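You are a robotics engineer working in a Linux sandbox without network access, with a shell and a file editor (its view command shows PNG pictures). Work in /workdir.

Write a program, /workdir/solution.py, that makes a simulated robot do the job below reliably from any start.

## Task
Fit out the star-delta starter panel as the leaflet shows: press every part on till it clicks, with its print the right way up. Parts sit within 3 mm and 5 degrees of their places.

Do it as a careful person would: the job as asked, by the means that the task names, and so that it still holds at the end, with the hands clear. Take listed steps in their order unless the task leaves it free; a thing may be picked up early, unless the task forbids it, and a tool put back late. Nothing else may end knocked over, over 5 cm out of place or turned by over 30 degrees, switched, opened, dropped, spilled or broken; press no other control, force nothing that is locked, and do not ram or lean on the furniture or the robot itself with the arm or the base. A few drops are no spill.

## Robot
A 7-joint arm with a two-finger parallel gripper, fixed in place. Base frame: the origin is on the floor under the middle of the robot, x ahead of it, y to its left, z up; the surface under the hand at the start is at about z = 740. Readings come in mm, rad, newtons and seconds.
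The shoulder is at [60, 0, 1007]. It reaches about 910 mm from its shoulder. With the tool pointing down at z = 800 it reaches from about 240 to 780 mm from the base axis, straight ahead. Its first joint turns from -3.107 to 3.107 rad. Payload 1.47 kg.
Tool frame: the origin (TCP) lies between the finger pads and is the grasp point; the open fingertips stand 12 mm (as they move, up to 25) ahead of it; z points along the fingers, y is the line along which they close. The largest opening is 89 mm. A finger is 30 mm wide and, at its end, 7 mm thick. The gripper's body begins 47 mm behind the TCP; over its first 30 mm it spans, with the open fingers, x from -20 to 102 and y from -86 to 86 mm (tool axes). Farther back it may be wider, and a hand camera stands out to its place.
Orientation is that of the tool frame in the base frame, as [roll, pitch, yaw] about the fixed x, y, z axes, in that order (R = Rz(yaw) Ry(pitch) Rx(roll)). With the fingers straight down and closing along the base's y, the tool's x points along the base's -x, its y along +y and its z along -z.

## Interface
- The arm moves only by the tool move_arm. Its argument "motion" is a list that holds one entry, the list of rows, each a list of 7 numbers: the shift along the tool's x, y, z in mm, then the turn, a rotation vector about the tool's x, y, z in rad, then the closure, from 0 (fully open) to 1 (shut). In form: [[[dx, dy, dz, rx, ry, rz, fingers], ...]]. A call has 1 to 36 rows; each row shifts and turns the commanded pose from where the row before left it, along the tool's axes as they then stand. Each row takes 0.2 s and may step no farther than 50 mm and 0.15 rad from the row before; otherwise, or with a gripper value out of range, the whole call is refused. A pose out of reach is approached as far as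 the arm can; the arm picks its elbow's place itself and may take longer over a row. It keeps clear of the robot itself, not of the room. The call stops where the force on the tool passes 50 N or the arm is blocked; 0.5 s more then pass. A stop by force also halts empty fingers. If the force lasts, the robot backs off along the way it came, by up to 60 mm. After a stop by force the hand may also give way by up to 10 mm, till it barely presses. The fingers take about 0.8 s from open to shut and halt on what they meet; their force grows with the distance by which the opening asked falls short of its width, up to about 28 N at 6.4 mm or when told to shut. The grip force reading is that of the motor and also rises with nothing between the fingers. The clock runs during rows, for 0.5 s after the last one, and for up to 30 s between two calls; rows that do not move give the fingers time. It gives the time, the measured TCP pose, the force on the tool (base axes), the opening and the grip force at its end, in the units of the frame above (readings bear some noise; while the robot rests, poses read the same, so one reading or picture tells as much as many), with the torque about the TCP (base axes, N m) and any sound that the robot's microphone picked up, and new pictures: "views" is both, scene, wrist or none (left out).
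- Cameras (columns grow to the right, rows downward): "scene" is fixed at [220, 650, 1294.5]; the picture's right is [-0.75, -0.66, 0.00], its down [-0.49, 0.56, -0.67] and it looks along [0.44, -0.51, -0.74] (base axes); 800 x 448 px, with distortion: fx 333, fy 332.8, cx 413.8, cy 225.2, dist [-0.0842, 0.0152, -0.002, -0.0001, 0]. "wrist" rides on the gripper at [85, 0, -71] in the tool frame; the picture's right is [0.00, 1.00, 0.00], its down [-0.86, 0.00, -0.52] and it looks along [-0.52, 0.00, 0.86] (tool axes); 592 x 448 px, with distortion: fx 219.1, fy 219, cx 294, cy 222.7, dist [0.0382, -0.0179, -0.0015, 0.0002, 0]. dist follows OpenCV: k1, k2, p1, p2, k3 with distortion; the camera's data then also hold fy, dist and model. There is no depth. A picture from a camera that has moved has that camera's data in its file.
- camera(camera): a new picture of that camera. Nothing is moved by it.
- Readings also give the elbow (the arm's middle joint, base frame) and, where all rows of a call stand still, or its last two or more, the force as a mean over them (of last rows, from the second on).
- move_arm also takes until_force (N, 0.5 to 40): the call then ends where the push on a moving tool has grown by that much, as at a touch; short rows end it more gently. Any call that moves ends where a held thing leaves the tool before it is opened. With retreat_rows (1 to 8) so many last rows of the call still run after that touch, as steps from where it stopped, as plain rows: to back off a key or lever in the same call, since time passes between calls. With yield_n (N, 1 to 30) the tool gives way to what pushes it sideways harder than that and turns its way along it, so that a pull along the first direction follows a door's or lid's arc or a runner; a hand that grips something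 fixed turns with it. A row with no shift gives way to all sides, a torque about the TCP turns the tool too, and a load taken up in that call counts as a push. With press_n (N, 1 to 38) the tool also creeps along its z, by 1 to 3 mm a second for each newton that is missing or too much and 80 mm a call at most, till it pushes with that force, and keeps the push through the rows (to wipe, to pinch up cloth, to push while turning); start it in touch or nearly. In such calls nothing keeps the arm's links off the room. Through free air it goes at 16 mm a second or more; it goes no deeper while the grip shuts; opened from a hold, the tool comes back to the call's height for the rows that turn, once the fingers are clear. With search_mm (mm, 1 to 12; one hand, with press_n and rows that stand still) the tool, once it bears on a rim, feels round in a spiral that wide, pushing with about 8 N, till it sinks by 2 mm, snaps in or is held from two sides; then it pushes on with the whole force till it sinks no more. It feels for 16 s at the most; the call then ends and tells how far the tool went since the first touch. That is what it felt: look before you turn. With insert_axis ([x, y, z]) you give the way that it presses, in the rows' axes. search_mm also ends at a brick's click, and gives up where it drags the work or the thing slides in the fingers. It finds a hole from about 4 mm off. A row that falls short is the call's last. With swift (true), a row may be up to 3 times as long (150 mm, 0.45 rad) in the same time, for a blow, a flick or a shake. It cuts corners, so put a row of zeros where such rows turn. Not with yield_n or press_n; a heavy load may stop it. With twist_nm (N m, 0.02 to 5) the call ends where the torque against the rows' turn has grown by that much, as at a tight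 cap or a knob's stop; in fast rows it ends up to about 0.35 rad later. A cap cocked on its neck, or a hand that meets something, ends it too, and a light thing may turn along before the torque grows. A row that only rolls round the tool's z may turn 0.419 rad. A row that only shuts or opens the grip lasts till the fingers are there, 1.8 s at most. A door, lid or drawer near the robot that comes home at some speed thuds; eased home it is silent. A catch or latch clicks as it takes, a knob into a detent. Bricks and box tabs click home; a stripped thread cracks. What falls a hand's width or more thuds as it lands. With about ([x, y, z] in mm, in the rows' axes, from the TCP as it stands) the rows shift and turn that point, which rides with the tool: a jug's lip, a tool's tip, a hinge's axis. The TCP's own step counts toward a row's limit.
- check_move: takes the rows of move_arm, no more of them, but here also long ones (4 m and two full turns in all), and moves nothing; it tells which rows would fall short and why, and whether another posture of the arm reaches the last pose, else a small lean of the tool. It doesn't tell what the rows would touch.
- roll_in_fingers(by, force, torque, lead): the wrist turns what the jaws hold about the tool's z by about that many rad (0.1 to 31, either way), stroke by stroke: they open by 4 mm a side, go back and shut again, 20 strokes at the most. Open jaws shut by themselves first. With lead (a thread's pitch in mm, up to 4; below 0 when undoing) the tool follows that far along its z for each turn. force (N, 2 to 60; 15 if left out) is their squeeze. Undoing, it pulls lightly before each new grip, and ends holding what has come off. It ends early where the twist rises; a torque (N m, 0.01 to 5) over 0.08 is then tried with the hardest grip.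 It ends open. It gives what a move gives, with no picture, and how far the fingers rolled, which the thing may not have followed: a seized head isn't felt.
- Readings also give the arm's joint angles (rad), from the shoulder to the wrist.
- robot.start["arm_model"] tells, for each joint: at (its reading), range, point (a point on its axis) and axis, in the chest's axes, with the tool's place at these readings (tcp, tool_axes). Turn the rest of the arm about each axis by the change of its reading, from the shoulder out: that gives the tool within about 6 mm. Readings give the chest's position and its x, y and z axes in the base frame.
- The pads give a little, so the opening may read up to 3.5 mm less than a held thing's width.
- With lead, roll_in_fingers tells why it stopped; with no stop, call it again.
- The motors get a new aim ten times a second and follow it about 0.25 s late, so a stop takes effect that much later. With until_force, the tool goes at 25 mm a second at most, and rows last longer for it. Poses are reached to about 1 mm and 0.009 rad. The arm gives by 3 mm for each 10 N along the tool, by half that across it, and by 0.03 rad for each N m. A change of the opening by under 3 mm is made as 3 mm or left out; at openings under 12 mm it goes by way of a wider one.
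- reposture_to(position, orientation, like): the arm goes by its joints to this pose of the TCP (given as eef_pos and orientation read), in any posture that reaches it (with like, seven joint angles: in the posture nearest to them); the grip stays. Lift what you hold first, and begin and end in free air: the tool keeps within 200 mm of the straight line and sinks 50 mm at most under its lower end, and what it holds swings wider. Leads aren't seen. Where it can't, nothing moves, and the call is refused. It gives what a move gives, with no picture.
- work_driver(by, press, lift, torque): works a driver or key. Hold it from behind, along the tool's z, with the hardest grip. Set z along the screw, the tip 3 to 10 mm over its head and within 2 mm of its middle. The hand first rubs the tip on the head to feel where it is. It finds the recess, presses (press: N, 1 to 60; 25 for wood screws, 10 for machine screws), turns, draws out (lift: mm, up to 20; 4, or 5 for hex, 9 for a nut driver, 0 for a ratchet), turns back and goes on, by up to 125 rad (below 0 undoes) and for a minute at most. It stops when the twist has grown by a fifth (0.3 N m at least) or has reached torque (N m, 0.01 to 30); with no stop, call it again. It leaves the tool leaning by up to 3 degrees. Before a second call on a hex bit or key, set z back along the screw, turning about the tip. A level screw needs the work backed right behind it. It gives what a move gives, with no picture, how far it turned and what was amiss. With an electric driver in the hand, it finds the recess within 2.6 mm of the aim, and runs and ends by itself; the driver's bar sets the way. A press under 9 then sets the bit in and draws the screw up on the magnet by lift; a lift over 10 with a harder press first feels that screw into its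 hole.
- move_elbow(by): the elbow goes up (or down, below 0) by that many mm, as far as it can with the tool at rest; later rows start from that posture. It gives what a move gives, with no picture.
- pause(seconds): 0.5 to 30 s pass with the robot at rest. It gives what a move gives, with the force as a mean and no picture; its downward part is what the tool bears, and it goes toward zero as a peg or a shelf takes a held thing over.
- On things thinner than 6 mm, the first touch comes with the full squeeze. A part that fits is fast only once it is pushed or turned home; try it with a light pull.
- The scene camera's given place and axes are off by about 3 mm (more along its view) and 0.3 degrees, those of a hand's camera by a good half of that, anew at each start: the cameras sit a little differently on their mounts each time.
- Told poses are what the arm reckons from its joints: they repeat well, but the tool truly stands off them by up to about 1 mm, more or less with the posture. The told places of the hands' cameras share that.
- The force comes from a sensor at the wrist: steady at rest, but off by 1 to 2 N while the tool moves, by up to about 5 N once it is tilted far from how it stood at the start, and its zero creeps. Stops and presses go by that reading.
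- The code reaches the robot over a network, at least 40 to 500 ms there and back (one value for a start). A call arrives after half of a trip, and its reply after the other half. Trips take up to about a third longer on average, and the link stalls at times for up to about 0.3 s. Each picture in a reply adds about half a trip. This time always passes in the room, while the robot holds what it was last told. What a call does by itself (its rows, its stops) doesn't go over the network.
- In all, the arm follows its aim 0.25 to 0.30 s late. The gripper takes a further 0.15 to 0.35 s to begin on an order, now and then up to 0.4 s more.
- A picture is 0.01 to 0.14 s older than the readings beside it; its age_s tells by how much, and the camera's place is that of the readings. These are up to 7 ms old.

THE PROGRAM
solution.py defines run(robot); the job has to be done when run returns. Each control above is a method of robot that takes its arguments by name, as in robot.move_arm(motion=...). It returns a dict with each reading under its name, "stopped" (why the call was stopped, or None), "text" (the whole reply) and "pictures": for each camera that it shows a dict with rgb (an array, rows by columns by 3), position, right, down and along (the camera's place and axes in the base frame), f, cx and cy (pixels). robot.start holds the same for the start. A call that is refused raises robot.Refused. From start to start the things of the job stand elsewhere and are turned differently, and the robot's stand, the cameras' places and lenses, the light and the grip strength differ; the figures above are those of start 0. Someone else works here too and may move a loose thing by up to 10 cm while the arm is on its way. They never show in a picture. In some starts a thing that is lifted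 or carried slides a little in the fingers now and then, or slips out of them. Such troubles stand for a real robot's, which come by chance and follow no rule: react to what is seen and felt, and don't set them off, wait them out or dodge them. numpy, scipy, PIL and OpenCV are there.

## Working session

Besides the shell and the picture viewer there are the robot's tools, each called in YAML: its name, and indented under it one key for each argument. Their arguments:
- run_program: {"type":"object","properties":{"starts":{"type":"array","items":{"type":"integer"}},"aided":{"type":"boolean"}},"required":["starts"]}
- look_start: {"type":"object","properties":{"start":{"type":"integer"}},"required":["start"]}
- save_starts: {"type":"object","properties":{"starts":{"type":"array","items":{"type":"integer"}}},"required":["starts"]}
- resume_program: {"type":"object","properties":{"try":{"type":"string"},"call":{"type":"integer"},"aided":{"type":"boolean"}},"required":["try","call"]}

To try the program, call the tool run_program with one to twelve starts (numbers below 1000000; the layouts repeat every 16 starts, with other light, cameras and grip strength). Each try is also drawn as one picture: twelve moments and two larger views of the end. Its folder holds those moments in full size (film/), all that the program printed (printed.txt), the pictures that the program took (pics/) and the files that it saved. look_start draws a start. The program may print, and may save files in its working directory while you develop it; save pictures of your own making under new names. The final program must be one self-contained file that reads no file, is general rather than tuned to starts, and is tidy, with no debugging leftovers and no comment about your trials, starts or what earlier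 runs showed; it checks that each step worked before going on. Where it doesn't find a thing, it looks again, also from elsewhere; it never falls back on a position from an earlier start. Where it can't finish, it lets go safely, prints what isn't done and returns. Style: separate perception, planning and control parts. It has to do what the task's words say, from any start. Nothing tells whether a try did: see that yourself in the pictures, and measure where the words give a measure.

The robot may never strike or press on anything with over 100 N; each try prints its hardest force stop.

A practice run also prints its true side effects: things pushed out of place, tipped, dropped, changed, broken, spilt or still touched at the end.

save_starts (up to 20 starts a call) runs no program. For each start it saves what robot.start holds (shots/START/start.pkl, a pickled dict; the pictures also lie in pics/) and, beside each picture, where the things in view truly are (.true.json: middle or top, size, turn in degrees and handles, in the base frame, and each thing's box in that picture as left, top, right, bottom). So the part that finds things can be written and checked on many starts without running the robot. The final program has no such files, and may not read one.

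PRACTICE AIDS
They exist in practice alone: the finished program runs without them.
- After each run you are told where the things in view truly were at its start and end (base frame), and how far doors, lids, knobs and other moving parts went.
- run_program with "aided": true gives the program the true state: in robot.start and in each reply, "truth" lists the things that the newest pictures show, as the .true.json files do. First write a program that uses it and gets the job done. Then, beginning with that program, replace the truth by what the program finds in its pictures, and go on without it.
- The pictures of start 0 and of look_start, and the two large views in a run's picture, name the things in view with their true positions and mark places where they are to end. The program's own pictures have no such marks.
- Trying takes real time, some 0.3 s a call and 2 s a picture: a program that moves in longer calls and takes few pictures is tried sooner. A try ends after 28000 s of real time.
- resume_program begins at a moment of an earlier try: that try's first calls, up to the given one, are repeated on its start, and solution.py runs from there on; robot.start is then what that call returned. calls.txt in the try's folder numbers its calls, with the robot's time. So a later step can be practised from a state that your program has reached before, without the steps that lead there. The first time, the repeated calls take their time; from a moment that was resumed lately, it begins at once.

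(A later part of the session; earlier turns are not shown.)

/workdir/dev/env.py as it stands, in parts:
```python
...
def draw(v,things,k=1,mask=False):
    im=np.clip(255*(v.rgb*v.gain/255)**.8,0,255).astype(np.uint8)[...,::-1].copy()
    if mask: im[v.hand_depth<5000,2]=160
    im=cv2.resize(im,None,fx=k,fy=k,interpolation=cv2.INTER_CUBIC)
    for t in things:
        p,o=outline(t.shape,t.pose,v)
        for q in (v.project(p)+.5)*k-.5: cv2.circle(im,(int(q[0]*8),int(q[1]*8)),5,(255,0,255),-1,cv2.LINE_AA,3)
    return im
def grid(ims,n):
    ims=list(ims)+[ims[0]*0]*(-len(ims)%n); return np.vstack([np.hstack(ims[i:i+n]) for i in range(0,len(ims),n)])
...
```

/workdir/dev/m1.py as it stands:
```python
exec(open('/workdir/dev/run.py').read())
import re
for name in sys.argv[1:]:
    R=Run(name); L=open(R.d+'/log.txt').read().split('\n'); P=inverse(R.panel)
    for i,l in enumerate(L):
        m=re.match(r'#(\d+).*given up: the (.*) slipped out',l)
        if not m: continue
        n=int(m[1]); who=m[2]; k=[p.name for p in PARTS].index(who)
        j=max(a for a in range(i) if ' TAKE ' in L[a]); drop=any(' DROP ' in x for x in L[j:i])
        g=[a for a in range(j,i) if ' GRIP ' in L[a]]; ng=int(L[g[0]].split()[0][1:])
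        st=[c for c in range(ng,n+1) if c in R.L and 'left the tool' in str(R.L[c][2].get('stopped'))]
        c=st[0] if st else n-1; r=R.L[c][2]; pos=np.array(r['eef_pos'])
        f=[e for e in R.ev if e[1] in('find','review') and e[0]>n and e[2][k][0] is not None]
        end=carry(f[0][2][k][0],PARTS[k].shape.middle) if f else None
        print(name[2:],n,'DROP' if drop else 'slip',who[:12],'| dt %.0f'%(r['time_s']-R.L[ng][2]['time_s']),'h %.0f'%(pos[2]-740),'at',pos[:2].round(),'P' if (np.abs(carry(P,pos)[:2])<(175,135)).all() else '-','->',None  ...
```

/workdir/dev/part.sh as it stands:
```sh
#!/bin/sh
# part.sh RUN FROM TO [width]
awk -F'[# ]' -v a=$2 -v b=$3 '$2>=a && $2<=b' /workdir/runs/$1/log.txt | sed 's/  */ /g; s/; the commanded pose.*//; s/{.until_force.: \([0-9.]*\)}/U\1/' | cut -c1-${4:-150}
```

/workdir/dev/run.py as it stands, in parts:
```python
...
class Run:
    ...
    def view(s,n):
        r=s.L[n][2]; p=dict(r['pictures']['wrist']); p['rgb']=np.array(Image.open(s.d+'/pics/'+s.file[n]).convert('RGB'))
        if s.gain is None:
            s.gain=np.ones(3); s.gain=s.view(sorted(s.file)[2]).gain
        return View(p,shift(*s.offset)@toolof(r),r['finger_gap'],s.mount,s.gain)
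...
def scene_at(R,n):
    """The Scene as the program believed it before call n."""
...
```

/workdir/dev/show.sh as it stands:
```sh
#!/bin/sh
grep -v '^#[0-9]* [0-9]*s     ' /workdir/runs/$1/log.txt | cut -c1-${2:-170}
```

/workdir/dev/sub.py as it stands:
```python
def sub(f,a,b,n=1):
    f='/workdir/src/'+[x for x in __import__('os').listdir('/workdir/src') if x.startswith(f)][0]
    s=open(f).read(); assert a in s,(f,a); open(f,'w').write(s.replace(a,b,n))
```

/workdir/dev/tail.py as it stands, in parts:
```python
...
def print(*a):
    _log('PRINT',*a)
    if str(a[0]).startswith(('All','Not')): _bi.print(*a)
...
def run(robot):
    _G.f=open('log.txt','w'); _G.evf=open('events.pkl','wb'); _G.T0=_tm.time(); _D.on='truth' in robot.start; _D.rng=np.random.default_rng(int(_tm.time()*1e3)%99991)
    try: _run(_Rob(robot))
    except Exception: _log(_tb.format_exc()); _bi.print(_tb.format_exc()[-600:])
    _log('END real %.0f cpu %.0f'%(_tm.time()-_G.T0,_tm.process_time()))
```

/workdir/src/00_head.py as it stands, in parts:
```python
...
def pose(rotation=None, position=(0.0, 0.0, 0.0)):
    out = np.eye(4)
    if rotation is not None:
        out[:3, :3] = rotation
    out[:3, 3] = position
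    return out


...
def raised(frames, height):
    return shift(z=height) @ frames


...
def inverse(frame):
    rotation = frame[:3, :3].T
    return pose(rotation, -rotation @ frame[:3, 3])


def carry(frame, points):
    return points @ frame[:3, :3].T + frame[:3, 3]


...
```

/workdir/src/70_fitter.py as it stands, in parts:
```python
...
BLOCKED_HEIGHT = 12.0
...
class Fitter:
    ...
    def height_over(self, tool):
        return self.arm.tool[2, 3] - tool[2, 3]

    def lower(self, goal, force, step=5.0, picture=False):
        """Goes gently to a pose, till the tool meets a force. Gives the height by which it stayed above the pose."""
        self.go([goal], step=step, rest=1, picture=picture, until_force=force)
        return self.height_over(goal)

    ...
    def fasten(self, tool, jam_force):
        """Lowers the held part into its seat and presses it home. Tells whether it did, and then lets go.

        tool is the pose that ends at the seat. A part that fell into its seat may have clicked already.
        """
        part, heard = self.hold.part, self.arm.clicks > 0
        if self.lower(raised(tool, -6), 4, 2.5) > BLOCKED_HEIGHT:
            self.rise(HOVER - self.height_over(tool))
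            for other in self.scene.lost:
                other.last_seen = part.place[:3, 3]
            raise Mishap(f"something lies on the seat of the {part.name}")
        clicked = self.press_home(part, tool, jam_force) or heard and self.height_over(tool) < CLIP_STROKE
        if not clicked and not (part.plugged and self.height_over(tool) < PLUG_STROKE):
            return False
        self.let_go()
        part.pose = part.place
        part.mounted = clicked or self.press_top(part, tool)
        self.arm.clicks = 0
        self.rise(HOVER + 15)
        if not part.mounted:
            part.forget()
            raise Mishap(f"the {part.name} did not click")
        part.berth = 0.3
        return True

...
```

```bash
cd /workdir
sh dev/part.sh 013_start4 66 110 135 | grep -v "^#[0-9]* [0-9]*s move" | head -30; echo; sh dev/part.sh 013_start4 722 815 150 | grep -v "^#[0-9]* [0-9]*s move" | head -50
```

```text
#66 180s PRINT A step is given up: the yellow terminal block slipped out.
#66 180s ROUND [ 455. -260. 871.]
#70 194s FALLEN yellow terminal block 1.07 [ 304. -298. 759.] [-0.95 -0.27 0.16] panel [ 48. -110. 19.] 4
#70 194s FIND []
#70 194s TAKE yellow terminal block up[-1. -0. -0.] w 58.0 axis 1 tilt 33 at [ 304. -298. 759.]
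#71 205s REVIEW yellow terminal block q0.97 d0.4;
#74 212s GRIP yellow terminal block q0.85 d0.5 err [-0.2 -0.5 -0. ]
#75 214s SETDOWN yellow terminal block False
#82 227s TAKE yellow terminal block up[0. 0. 1.] w 58.0 axis 1 tilt 50 at [ 480. -470. 748.]
#83 231s SWING 0 [-0.42 -0.17 0.54 -0.04 -0.46 0.2 0.25]
#84 232s repo 0 [483.0, -467.4, 854.8] F [0.6, -1.8, -0.7] g 69.9
#85 234s REVIEW yellow terminal block q0.98 d0.2;
#88 241s GRIP yellow terminal block q0.77 d1.2 err [-0.6 -0.2 -0.1]
#89 242s SETDOWN yellow terminal block False
#96 260s TAKE yellow terminal block MOUNT w 40.0 axis 1 tilt 0 at [ 480. -470. 767.]
#97 262s REVIEW yellow terminal block q0.94 d0.7;
#100 269s GRIP yellow terminal block q0.79 d0.7 err [ 0.3 0.3 -0. ]
#101 270s INSERT yellow terminal block
#102 272s SWING 0 [ 0.47 -0.03 -0.5 0. 0.16 -0.01 -0.11]
#103 274s repo 0 [476.4, -306.5, 891.4] F [0.0, 0.0, -0.9] g 40.0
#104 275s HOST [-0.03 0.26 -0.05 -0.01 -0.05 -0.02]
#106 280s HOST [-0.09 0.24 0.28 -0.04 -0.02 -0.06]

#722 1721s FORGET relay base
#722 1721s PRINT A step is given up: the relay base slipped out.
#722 1721s ROUND [ 393. -326. 889.]
#726 1734s FALLEN relay base 0.99 [ 431. -335. 799.] [ 0.75 -0.66 -0.01] panel [84. 17. 59.] 4
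#726 1734s FIND []
#726 1734s TAKE relay base up[1. 0. 0.] w 23.0 axis 2 tilt 1 at [ 431. -335. 799.]
#727 1738s REVIEW relay base q0.84 d0.7;
#730 1745s GRIP relay base q0.60 d1.1 err [ 0.4 0.2 -0.1]
#731 1746s SETDOWN relay base False
#733 1755s SWING 50 [ 0.34 -0.17 -0.59 -0.08 0.44 0.18 -0.18]
#735 1758s repo 0 [393.9, -513.6, 920.5] F [0.1, 2.1, 0.2] g 22.3
#741 1769s TAKE relay base up[0. 0. 1.] w 58.0 axis 1 tilt 50 at [ 400. -510. 755.]
#742 1774s SWING 100 [-0.32 -0.19 0.4 0.09 -0.76 -0.14 0.78]
#744 1776s repo 0 [390.8, -500.5, 953.9] F [0.4, 1.5, 0.0] g 70.5
#745 1778s REVIEW relay base q0.85 d1.7;
#748 1784s GRIP relay base q0.82 d1.1 err [-0.7 -0.9 0. ]
#749 1786s SETDOWN relay base False
#756 1803s TAKE relay base MOUNT w 36.0 axis 1 tilt 0 at [ 400. -510. 754.]
#757 1806s REVIEW relay base q0.88 d0.5;
#757 1806s INK relay base 0.85 
#760 1812s GRIP relay base q0.84 d0.7 err [ 0.1 0.3 -0.1]
#761 1814s INSERT relay base
#762 1816s INK relay base 0.88 
#762 1816s HOST [-0.57 -0.29 -0.11 0.02 -0. 0.03]
#764 1821s INK relay base 0.90 
#764 1821s HOST [-0.06 -0.17 0.24 0.01 -0.01 -0.11]
#771 1833s PRESSED relay base True touch 1.5 8:1.5 14:1.4 21:1.3 28:0.2 off [ 0.3 -0.1 0.2] [ 0.3 -0.3 0.2]
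#773 1836s TAKE plug-in relay up[0. 1. 0.] w 42.2 axis 2 tilt 40 at [ 649. -563. 751.]
#774 1842s REVIEW plug-in relay q0.83 d1.4;
#777 1849s GRIP plug-in relay q0.62 d6.6 BAD err [0.1 0.9 0. ]
#779 1851s PRINT A step is given up: the fingers missed the plug-in relay.
#779 1851s TAKE plug-in relay up[0. 1. 0.] w 42.2 axis 2 tilt 40 at [ 648. -562. 751.]
#780 1854s REVIEW plug-in relay q0.86 d0.2;
#783 1861s GRIP plug-in relay q0.64 d0.8 err [-0.2 -0.1 0.1]
#784 1862s SETDOWN plug-in relay False
#791 1876s TAKE plug-in relay up[0. 0. 1.] w 28.0 axis 0 tilt 40 at [ 460. -510. 751.]
#792 1881s REVIEW plug-in relay q0.76 d1.9;
#795 1888s GRIP plug-in relay q0.71 d0.5 err [ 0.1 -0.3 -0. ]
#796 1889s SETDOWN plug-in relay False
#803 1906s TAKE plug-in relay MOUNT w 22.0 axis 1 tilt 0 at [ 420. -510. 761.]
#804 1910s REVIEW plug-in relay q0.81 d0.8;
#804 1910s INK plug-in relay 0.86 
#807 1917s GRIP plug-in relay q0.66 d1.2 err [-0.1 -0.2 -0. ]
#808 1918s INSERT plug-in relay
#809 1924s INK plug-in relay 0.72 
#809 1924s HOST [ 0.01 0.19 0.06 -0. -0.01 0.03]
#811 1928s INK plug-in relay 0.73 
#811 1928s HOST [ 0.05 0.24 -0.24 -0.01 0.02 0.01]
#814 1932s PRINT A step is given up: something lies on the seat of the plug-in relay.
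#814 1932s SETDOWN plug-in relay False
```

```bash
cd /workdir && sh dev/part.sh 013_start15 323 470 170 | grep -v -E "^#[0-9]* [0-9]*s (move|repo).* g [0-9.]* *$" | head -60; grep -h -E "force|blocked" runs/013_start15/log.txt | grep -v until_force | cut -c1-220 | head; cat runs/01[123]*/log.txt | grep SLID | sed 's/.*SLID//' | tr '\n' ' ' | sed 's/  */ /g' | fold -w 200 | head -12
```

```text
#323 782s PRINT A step is given up: the left end stop slipped out.
#323 782s ROUND [669. -66. 857.]
#326 793s SWING 0 [-0.43 -0.12 0.71 0.03 -0.5 -0.08 0.25]
#329 799s FALLEN left end stop 1.03 [715. -17. 746.] [-1. -0. 0.] panel [168. 300. 6.] 4
#329 799s FIND []
#329 799s TAKE relay base up[0. 0. 1.] w 29.8 axis 0 tilt 0 at [ 699. -187. 754.]
#330 807s REVIEW relay base q0.89 d0.9;
#333 814s GRIP relay base q0.81 d0.3 err [-0.1 0.4 0.1]
#334 816s SETDOWN relay base False
#339 826s move 16 U2.5 [539.7, -71.3, 768.3] F [-0.4, 0.0, 0.1] g 30.0 stopped in row 9: the force on the tool changed by as much as was asked
#341 828s TAKE relay base up[0. 0. 1.] w 29.8 axis 0 tilt 0 at [540. -70. 754.]
#342 830s REVIEW relay base q0.91 d0.5;
#345 837s GRIP relay base q0.81 d0.4 err [ 0.2 -0.1 0.1]
#346 838s SETDOWN relay base False
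#351 848s move 16 U2.5 [539.8, -71.0, 769.1] F [0.0, 0.0, -0.1] g 30.0 stopped in row 9: the force on the tool changed by as much as was asked
#353 850s TAKE relay base up[0. 0. 1.] w 29.8 axis 0 tilt 0 at [540. -70. 754.]
#354 852s REVIEW relay base q0.92 d0.7;
#357 859s GRIP relay base q0.82 d0.4 err [0.1 0.1 0. ]
#358 860s SETDOWN relay base False
#363 870s move 16 U2.5 [540.3, -71.0, 768.8] F [0.2, 0.2, 0.3] g 30.0 stopped in row 9: the force on the tool changed by as much as was asked
#365 872s TAKE relay base up[0. 0. 1.] w 29.8 axis 0 tilt 0 at [540. -70. 754.]
#366 874s REVIEW relay base q0.89 d0.6;
#369 881s GRIP relay base q0.77 d0.6 err [ 0.1 0.2 -0.2]
#370 882s SETDOWN relay base False
#375 892s move 16 U2.5 [540.7, -70.9, 768.7] F [-0.1, 0.1, 0.1] g 30.0 stopped in row 9: the force on the tool changed by as much as was asked
#377 894s TAKE relay base up[0. 0. 1.] w 29.8 axis 0 tilt 0 at [540. -70. 754.]
#378 896s REVIEW relay base q0.91 d1.2;
#381 903s GRIP relay base q0.80 d0.2 err [-0.4 0.6 0. ]
#382 905s SETDOWN relay base False
#387 914s move 16 U2.5 [539.9, -71.6, 768.5] F [-0.2, -0.1, -0.1] g 30.0 stopped in row 9: the force on the tool changed by as much as was asked
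#389 917s TAKE relay base up[0. 0. 1.] w 29.8 axis 0 tilt 0 at [540. -70. 754.]
#390 918s REVIEW relay base q0.91 d0.7;
#393 925s GRIP relay base q0.81 d0.4 err [-0.3 0.1 0. ]
#394 927s SETDOWN relay base False
#398 933s move 14 U5 [539.5, -71.4, 790.4] F [-0.2, -0.2, -0.4] g 30.0 stopped in row 13: the force on the tool passed its limit at 61 N (the readings are from after the 
#399 934s PRINT A step is given up: something is under the relay base.
#399 934s SETDOWN relay base False
#400 935s SLID [-0.1 21.1 -0.9] 453
#404 944s move 16 U2.5 [579.9, -130.8, 791.3] F [-0.3, 0.1, -0.1] g 29.0 stopped in row 8: the force on the tool changed by as much as was asked
#406 947s TAKE relay base up[0. 0. 1.] w 29.8 axis 0 tilt 0 at [ 580. -130. 754.]
#407 949s REVIEW relay base q0.90 d0.4;
#410 955s GRIP relay base q0.77 d0.3 err [ 1.1 -0.4 -0.3]
#411 957s SETDOWN relay base False
#416 967s move 16 U2.5 [580.7, -130.7, 769.2] F [-0.3, 0.0, 0.1] g 30.0 stopped in row 9: the force on the tool changed by as much as was asked
#418 969s TAKE relay base up[0. 0. 1.] w 29.8 axis 0 tilt 0 at [ 580. -130. 754.]
#419 971s REVIEW relay base q0.91 d0.6;
#422 977s GRIP relay base q0.81 d0.7 err [-0.3 0. 0.1]
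#423 979s SETDOWN relay base False
#428 989s move 16 U2.5 [579.8, -131.3, 769.0] F [-0.1, 0.0, 0.2] g 30.0 stopped in row 9: the force on the tool changed by as much as was asked
#430 991s TAKE relay base up[0. 0. 1.] w 29.8 axis 0 tilt 0 at [ 580. -130. 754.]
#431 993s REVIEW relay base q0.91 d0.4;
#434 1000s GRIP relay base q0.77 d0.7 err [ 0.2 0.3 -0.3]
#435 1001s SETDOWN relay base False
#440 1011s move 16 U2.5 [579.4, -130.9, 768.6] F [0.1, 0.1, 0.2] g 30.0 stopped in row 8: the force on the tool changed by as much as was asked
#442 1014s TAKE relay base up[0. 0. 1.] w 29.8 axis 0 tilt 0 at [ 580. -130. 754.]
#443 1015s REVIEW relay base q0.90 d0.4;
#446 1022s GRIP relay base q0.79 d0.2 err [-0.2 -0.3 -0.2]
#447 1024s SETDOWN relay base False
#452 1033s move 16 U2.5 [580.2, -131.4, 768.9] F [-0.5, 0.1, 0.3] g 30.0 stopped in row 10: the force on the tool changed by as much as was asked
#454 1035s TAKE relay base up[0. 0. 1.] w 29.8 axis 0 tilt 0 at [ 580. -130. 754.]
 blue terminal block q0.87 [-1.1 -0.1 -1. ] blue terminal block q0.94 [-2.1 1. 0.2] left end stop q0.79 [0.5 0.6 0.4] right end stop q0.88 [-9.8 12.4 6.8] right end stop q0.84 [-1.3 -0.1 0.1] three-po
le breaker q0.62 [0.5 0.2 0.1] main contactor q0.70 [0.4 0.5 0.1] delta contactor q0.82 [ 1.8 0.2 -0.1] plug-in relay q0.82 [-6. 5. 15.] auxiliary block q0.82 [-4.7 9.8 14.6] auxiliary block q0.83 [ 2
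.5 -4.3 -0.3] auxiliary block q0.69 [ 1. 0.2 -2.1] yellow terminal block q0.88 [-3.2 0.2 0.3] green terminal block q0.74 [-2. 1.5 0.8] green terminal block q0.87 [-2.3 0.4 0.2] red terminal block q0.6
8 [-7.5 12.6 5.1] red terminal block q0.94 [-0.9 -0.2 -0.4] blue terminal block q0.76 [-1.8 -0.5 -0.4] left end stop q0.91 [-10.4 12.4 14. ] left end stop q0.96 [-1.4 0.4 -0. ] left end stop q0.72 [ -
0.3 2.7 -17. ] left end stop q0.71 [-12.9 19.1 25.3] left end stop q0.89 [-12. 14.8 14.5] left end stop q0.73 [1.4 0.5 0.1] right end stop q0.92 [-10. 9.2 14.3] right end stop q0.91 [-6.5 12. 0.6] thr
ee-pole breaker q0.77 [ 2.4 0.3 -0.1] timer base q0.80 [ 23.6 -5.3 -16.8] timer base q0.84 [-1.8 0.8 0.2] timer base q0.75 [ 2. -0.3 -0.6] timer base q0.76 [-5.6 4.5 4.6] overload relay q0.75 [-2.5 0.
8 -0.2] relay base q0.78 [-2.9 -0.2 1.8] plug-in timer q0.69 [-0.4 1.1 -0.9] plug-in timer q0.62 [-0.8 -2.3 -4. ] auxiliary block q0.55 [-9.5 8.5 13.9] auxiliary block q0.74 [ 10.8 -5. -13.1] auxiliar
y block q0.62 [ 2.4 -2.7 6.8] auxiliary block q0.68 [ 0.2 1.1 -0.3] yellow terminal block q0.69 [-2.4 6.5 9.6] yellow terminal block q0.86 [ 2.2 -0.3 -0.6] green terminal block q0.83 [ 0.3 1.2 -0.1] g
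reen terminal block q0.89 [0.8 0.4 0.5] red terminal block q0.69 [-7.8 14.5 6.1] blue terminal block q0.79 [ 1.3 1. -0.7] yellow terminal block q0.83 [-1.8 2.4 2.2] green terminal block q0.90 [-1.4 5.
 8.1] green terminal block q0.69 [-6.4 13.5 9.3] green terminal block q0.68 [ 0.7 1.4 -0.8] red terminal block q0.91 [0.3 0.8 0.5] blue terminal block q0.72 [-5.6 16.6 19.8] blue terminal block q0.84 
[-2.7 0.8 0.6] left end stop q0.84 [ 1.5 0.7 -0.4] left end stop q0.90 [ 1.3 0.4 -0.8] right end stop q0.86 [-7. 8. 13.9] right end stop q0.87 [ 0.9 -2. -3.4] right end stop q0.73 [-0.2 1. 0.9] three-
pole breaker q0.72 [-0.9 1.2 0.3] three-pole breaker q0.73 [-0.7 -0. 0.3] three-pole breaker q0.72 [1.2 0.6 0.1] timer base q0.82 [ 0.8 0.3 -0. ] main contactor q0.85 [ 1.7 0.1 -0. ] star contactor q0
```

```bash
cd /workdir && sh dev/part.sh 013_start4 807 815 190 | cut -c1-190; cat > dev/m2.py <<'EOF'
exec(open('/workdir/dev/run.py').read())
R=Run('013_start4'); ims=[]
for n in (807,809,811): ims.append(draw(R.view(n),[],1)[:,70:520])
R=Run('013_start15'); S=scene_at(R,330)
ns=[n for n in R.file if 323<n<=329][-3:]
for n in ns: v=R.view(n); ims.append(draw(v,[S.parts[4],*S.leaflet],1)[:,70:520])
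cv2.imwrite('/workdir/v/m2.png',grid(ims,3)); print(carry(inverse(S.leaflet[1].pose),S.parts[4].middle), carry(inverse(S.panel.pose),S.leaflet[1].pose[:3,3]))
EOF
python dev/m2.py
```

```text
#807 1917s move 1 [421.2, -510.2, 782.7] F [0.1, 0.8, 0.3] g 23.2
#807 1917s GRIP plug-in relay q0.66 d1.2 err [-0.1 -0.2 -0. ]
#808 1918s move 3 [421.2, -510.8, 868.1] F [0.1, 0.6, -0.2] g 23.2
#808 1918s INSERT plug-in relay
#809 1924s move 25 [352.5, -381.3, 895.9] F [0.1, 0.7, -0.3] g 23.2
#809 1924s INK plug-in relay 0.72 
#809 1924s HOST [ 0.01 0.19 0.06 -0. -0.01 0.03]
#810 1925s move 1 [352.7, -381.5, 892.9] F [-0.1, 0.5, -0.2] g 23.2
#811 1928s move 14 U6 [352.4, -381.3, 829.4] F [-0.1, 0.7, -0.2] g 23.2
#811 1928s INK plug-in relay 0.73 
#811 1928s HOST [ 0.05 0.24 -0.24 -0.01 0.02 0.01]
#812 1930s move 2 [352.4, -381.5, 825.2] F [0.0, 0.7, -0.4] g 23.2
#813 1931s move 10 U4 [352.6, -380.5, 817.4] F [0.0, 3.1, 1.6] g 23.2 stopped in row 6: the force on the tool changed by as much as was asked
#814 1932s move 3 [353.2, -381.2, 895.7] F [0.1, 0.9, -0.3] g 23.2
#814 1932s PRINT A step is given up: something lies on the seat of the plug-in relay.
#814 1932s SETDOWN plug-in relay False
#815 1933s move 1 [353.3, -381.2, 895.5] F [0.1, 0.7, -0.7] g 23.2
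[229.54  51.34   5.87] [-51.   211.18  -0.03]
```

View /workdir/v/m2.png

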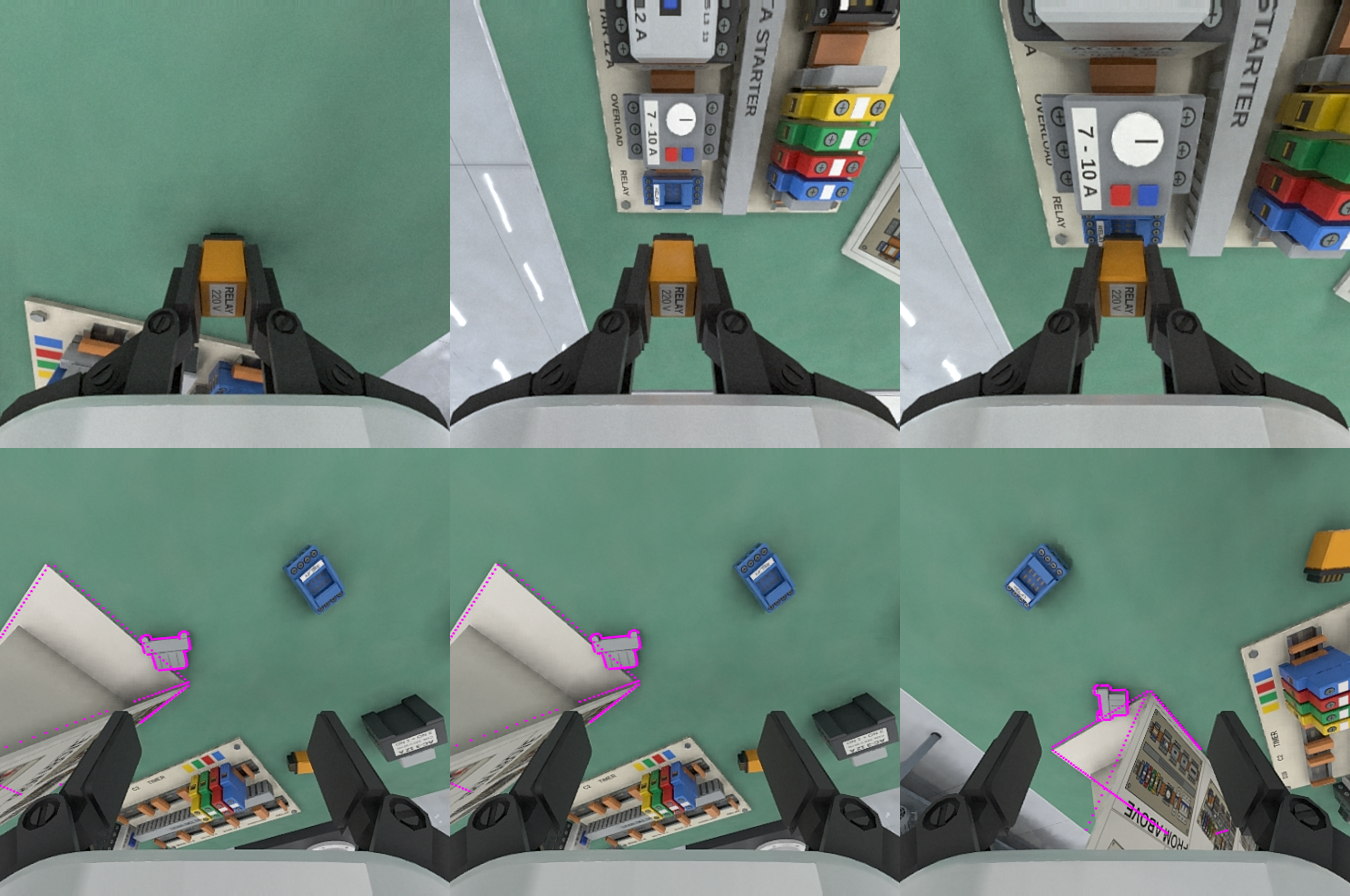

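```bash
cd /workdir && python - <<'EOF'
exec(open('/workdir/dev/sub.py').read())
sub('70','''        if self.lower(raised(tool, -6), 4, 2.5) > BLOCKED_HEIGHT:
''','''        self.lower(raised(tool, -6), 4, 2.5)
        if self.height_over(tool) > BLOCKED_HEIGHT:
''')
EOF
for s in 2 4 7 13 14 15; do sh dev/show.sh 013_start$s 400 | awk -v s=$s '/slipped out/{w=$0; sub(/.*given up: the /,"",w); sub(/ slipped out.*/,"",w); f=1} f&&/FALLEN/{ n=$0; sub(/.*FALLEN /,"",n); if(index(n,w)||(w~/end stop/&&n~/end stop/)||(w~/(star|delta)/&&n~/(star|delta)/)){print s,$1,n; f=0}}'; done | sed 's/  */ /g' | awk '{for(i=3;i<=NF;i++) if($i~/^-?[01]\.[0-9][0-9]$/){ if($i<0.95) print; break}}'; sh dev/part.sh 013_start13 700 745 160 | grep -v -E "^#[0-9]* [0-9]*s (move|repo)" | head -30
```

```text
2 #66 yellow terminal block -0.08 [366. 356. 767.] [-0. -0. -1.] panel [-306. -48. 27.] 4
2 #231 green terminal block 0.03 [342. 337. 812.] [0.81 0.49 0.31] panel [-288. -72. 72.] 4
2 #430 blue terminal block 0.00 [ 569. -175. 778.] [-0.57 0.68 0.47] panel [224. 154. 38.] 4
4 #534 main contactor 0.88 [ 334. -325. 797.] [-0.18 -0.13 0.98] panel [ 75. -79. 57.] 4
4 #1245 plug-in timer 0.05 [ 425. -267. 739.] [-0.48 0.32 0.82] panel [16. 11. -1.] 4
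7 #184 red terminal block 0.00 [306. 252. 812.] [ 0.81 -0.01 -0.59] panel [-152. -160. 72.] 4
7 #429 left end stop 0.83 [680. 54. 771.] [-0. -0.6 0.8] panel [ 45. 214. 31.] 4
13 #706 delta contactor 0.68 [357. 103. 788.] [ 0.03 -0.08 1. ] panel [-53. -60. 48.] 4
13 #775 delta contactor -0.11 [416. 132. 759.] [0.87 0.16 0.46] panel [-82. -0. 18.] 4
14 #59 yellow terminal block 0.90 [553. 263. 776.] [-0. -0.01 1. ] panel [56. 61. 36.] 4
14 #416 left end stop 0.08 [540. 197. 761.] [0. 0. 1.] panel [93. 5. 21.] 4
#700 1735s FORGET delta contactor
#700 1735s PRINT A step is given up: the delta contactor slipped out.
#700 1735s ROUND [357. 99. 915.]
#704 1749s SWING 0 [ 0.55 0.09 -0.45 0.01 -0.32 -0.06 0.31]
#706 1752s FALLEN delta contactor 0.68 [357. 103. 788.] [ 0.03 -0.08 1. ] panel [-53. -60. 48.] 4
#706 1752s FIND [('delta contactor', None)]
#706 1752s SURVEY 1
#710 1769s SWING 0 [-0.6 0.07 0.47 0.01 0.21 -0.03 -0.23]
#714 1776s SWING 0 [-0.53 0.06 0.42 0. 0.19 -0.02 -0.2 ]
#722 1796s SWING 0 [ 0.54 -0.02 -0.56 0. 0.13 -0.01 -0.1 ]
#726 1805s SWING 0 [ 0.57 -0.02 -0.59 0. 0.14 -0.01 -0.09]
#728 1807s FIND [('delta contactor', None)]
#728 1807s ROUND [416. 50. 740.]
#729 1816s SWING 0 [-0.55 0.07 0.5 0. 0.27 -0.04 -0.23]
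#734 1830s FALLEN delta contactor 0.96 [354. 101. 789.] [0.01 0.01 1. ] panel [-51. -62. 49.] 4
#734 1830s FIND []
#734 1830s TAKE delta contactor MOUNT w 42.0 axis 1 tilt 1 at [354. 101. 789.]
#735 1835s REVIEW delta contactor q0.80 d0.5;
#735 1835s INK delta contactor 0.82 
#738 1842s GRIP delta contactor q0.76 d0.6 err [-0.7 -0. 0. ]
#738 1842s INSEAT 0
#744 1852s PRESSED delta contactor True touch 1.1 8:1.1 14:1.2 21:1.1 28:-0.3 off [-0.5 -0.2 -0.2] [ 0.1 -0.1 -0.1]
```

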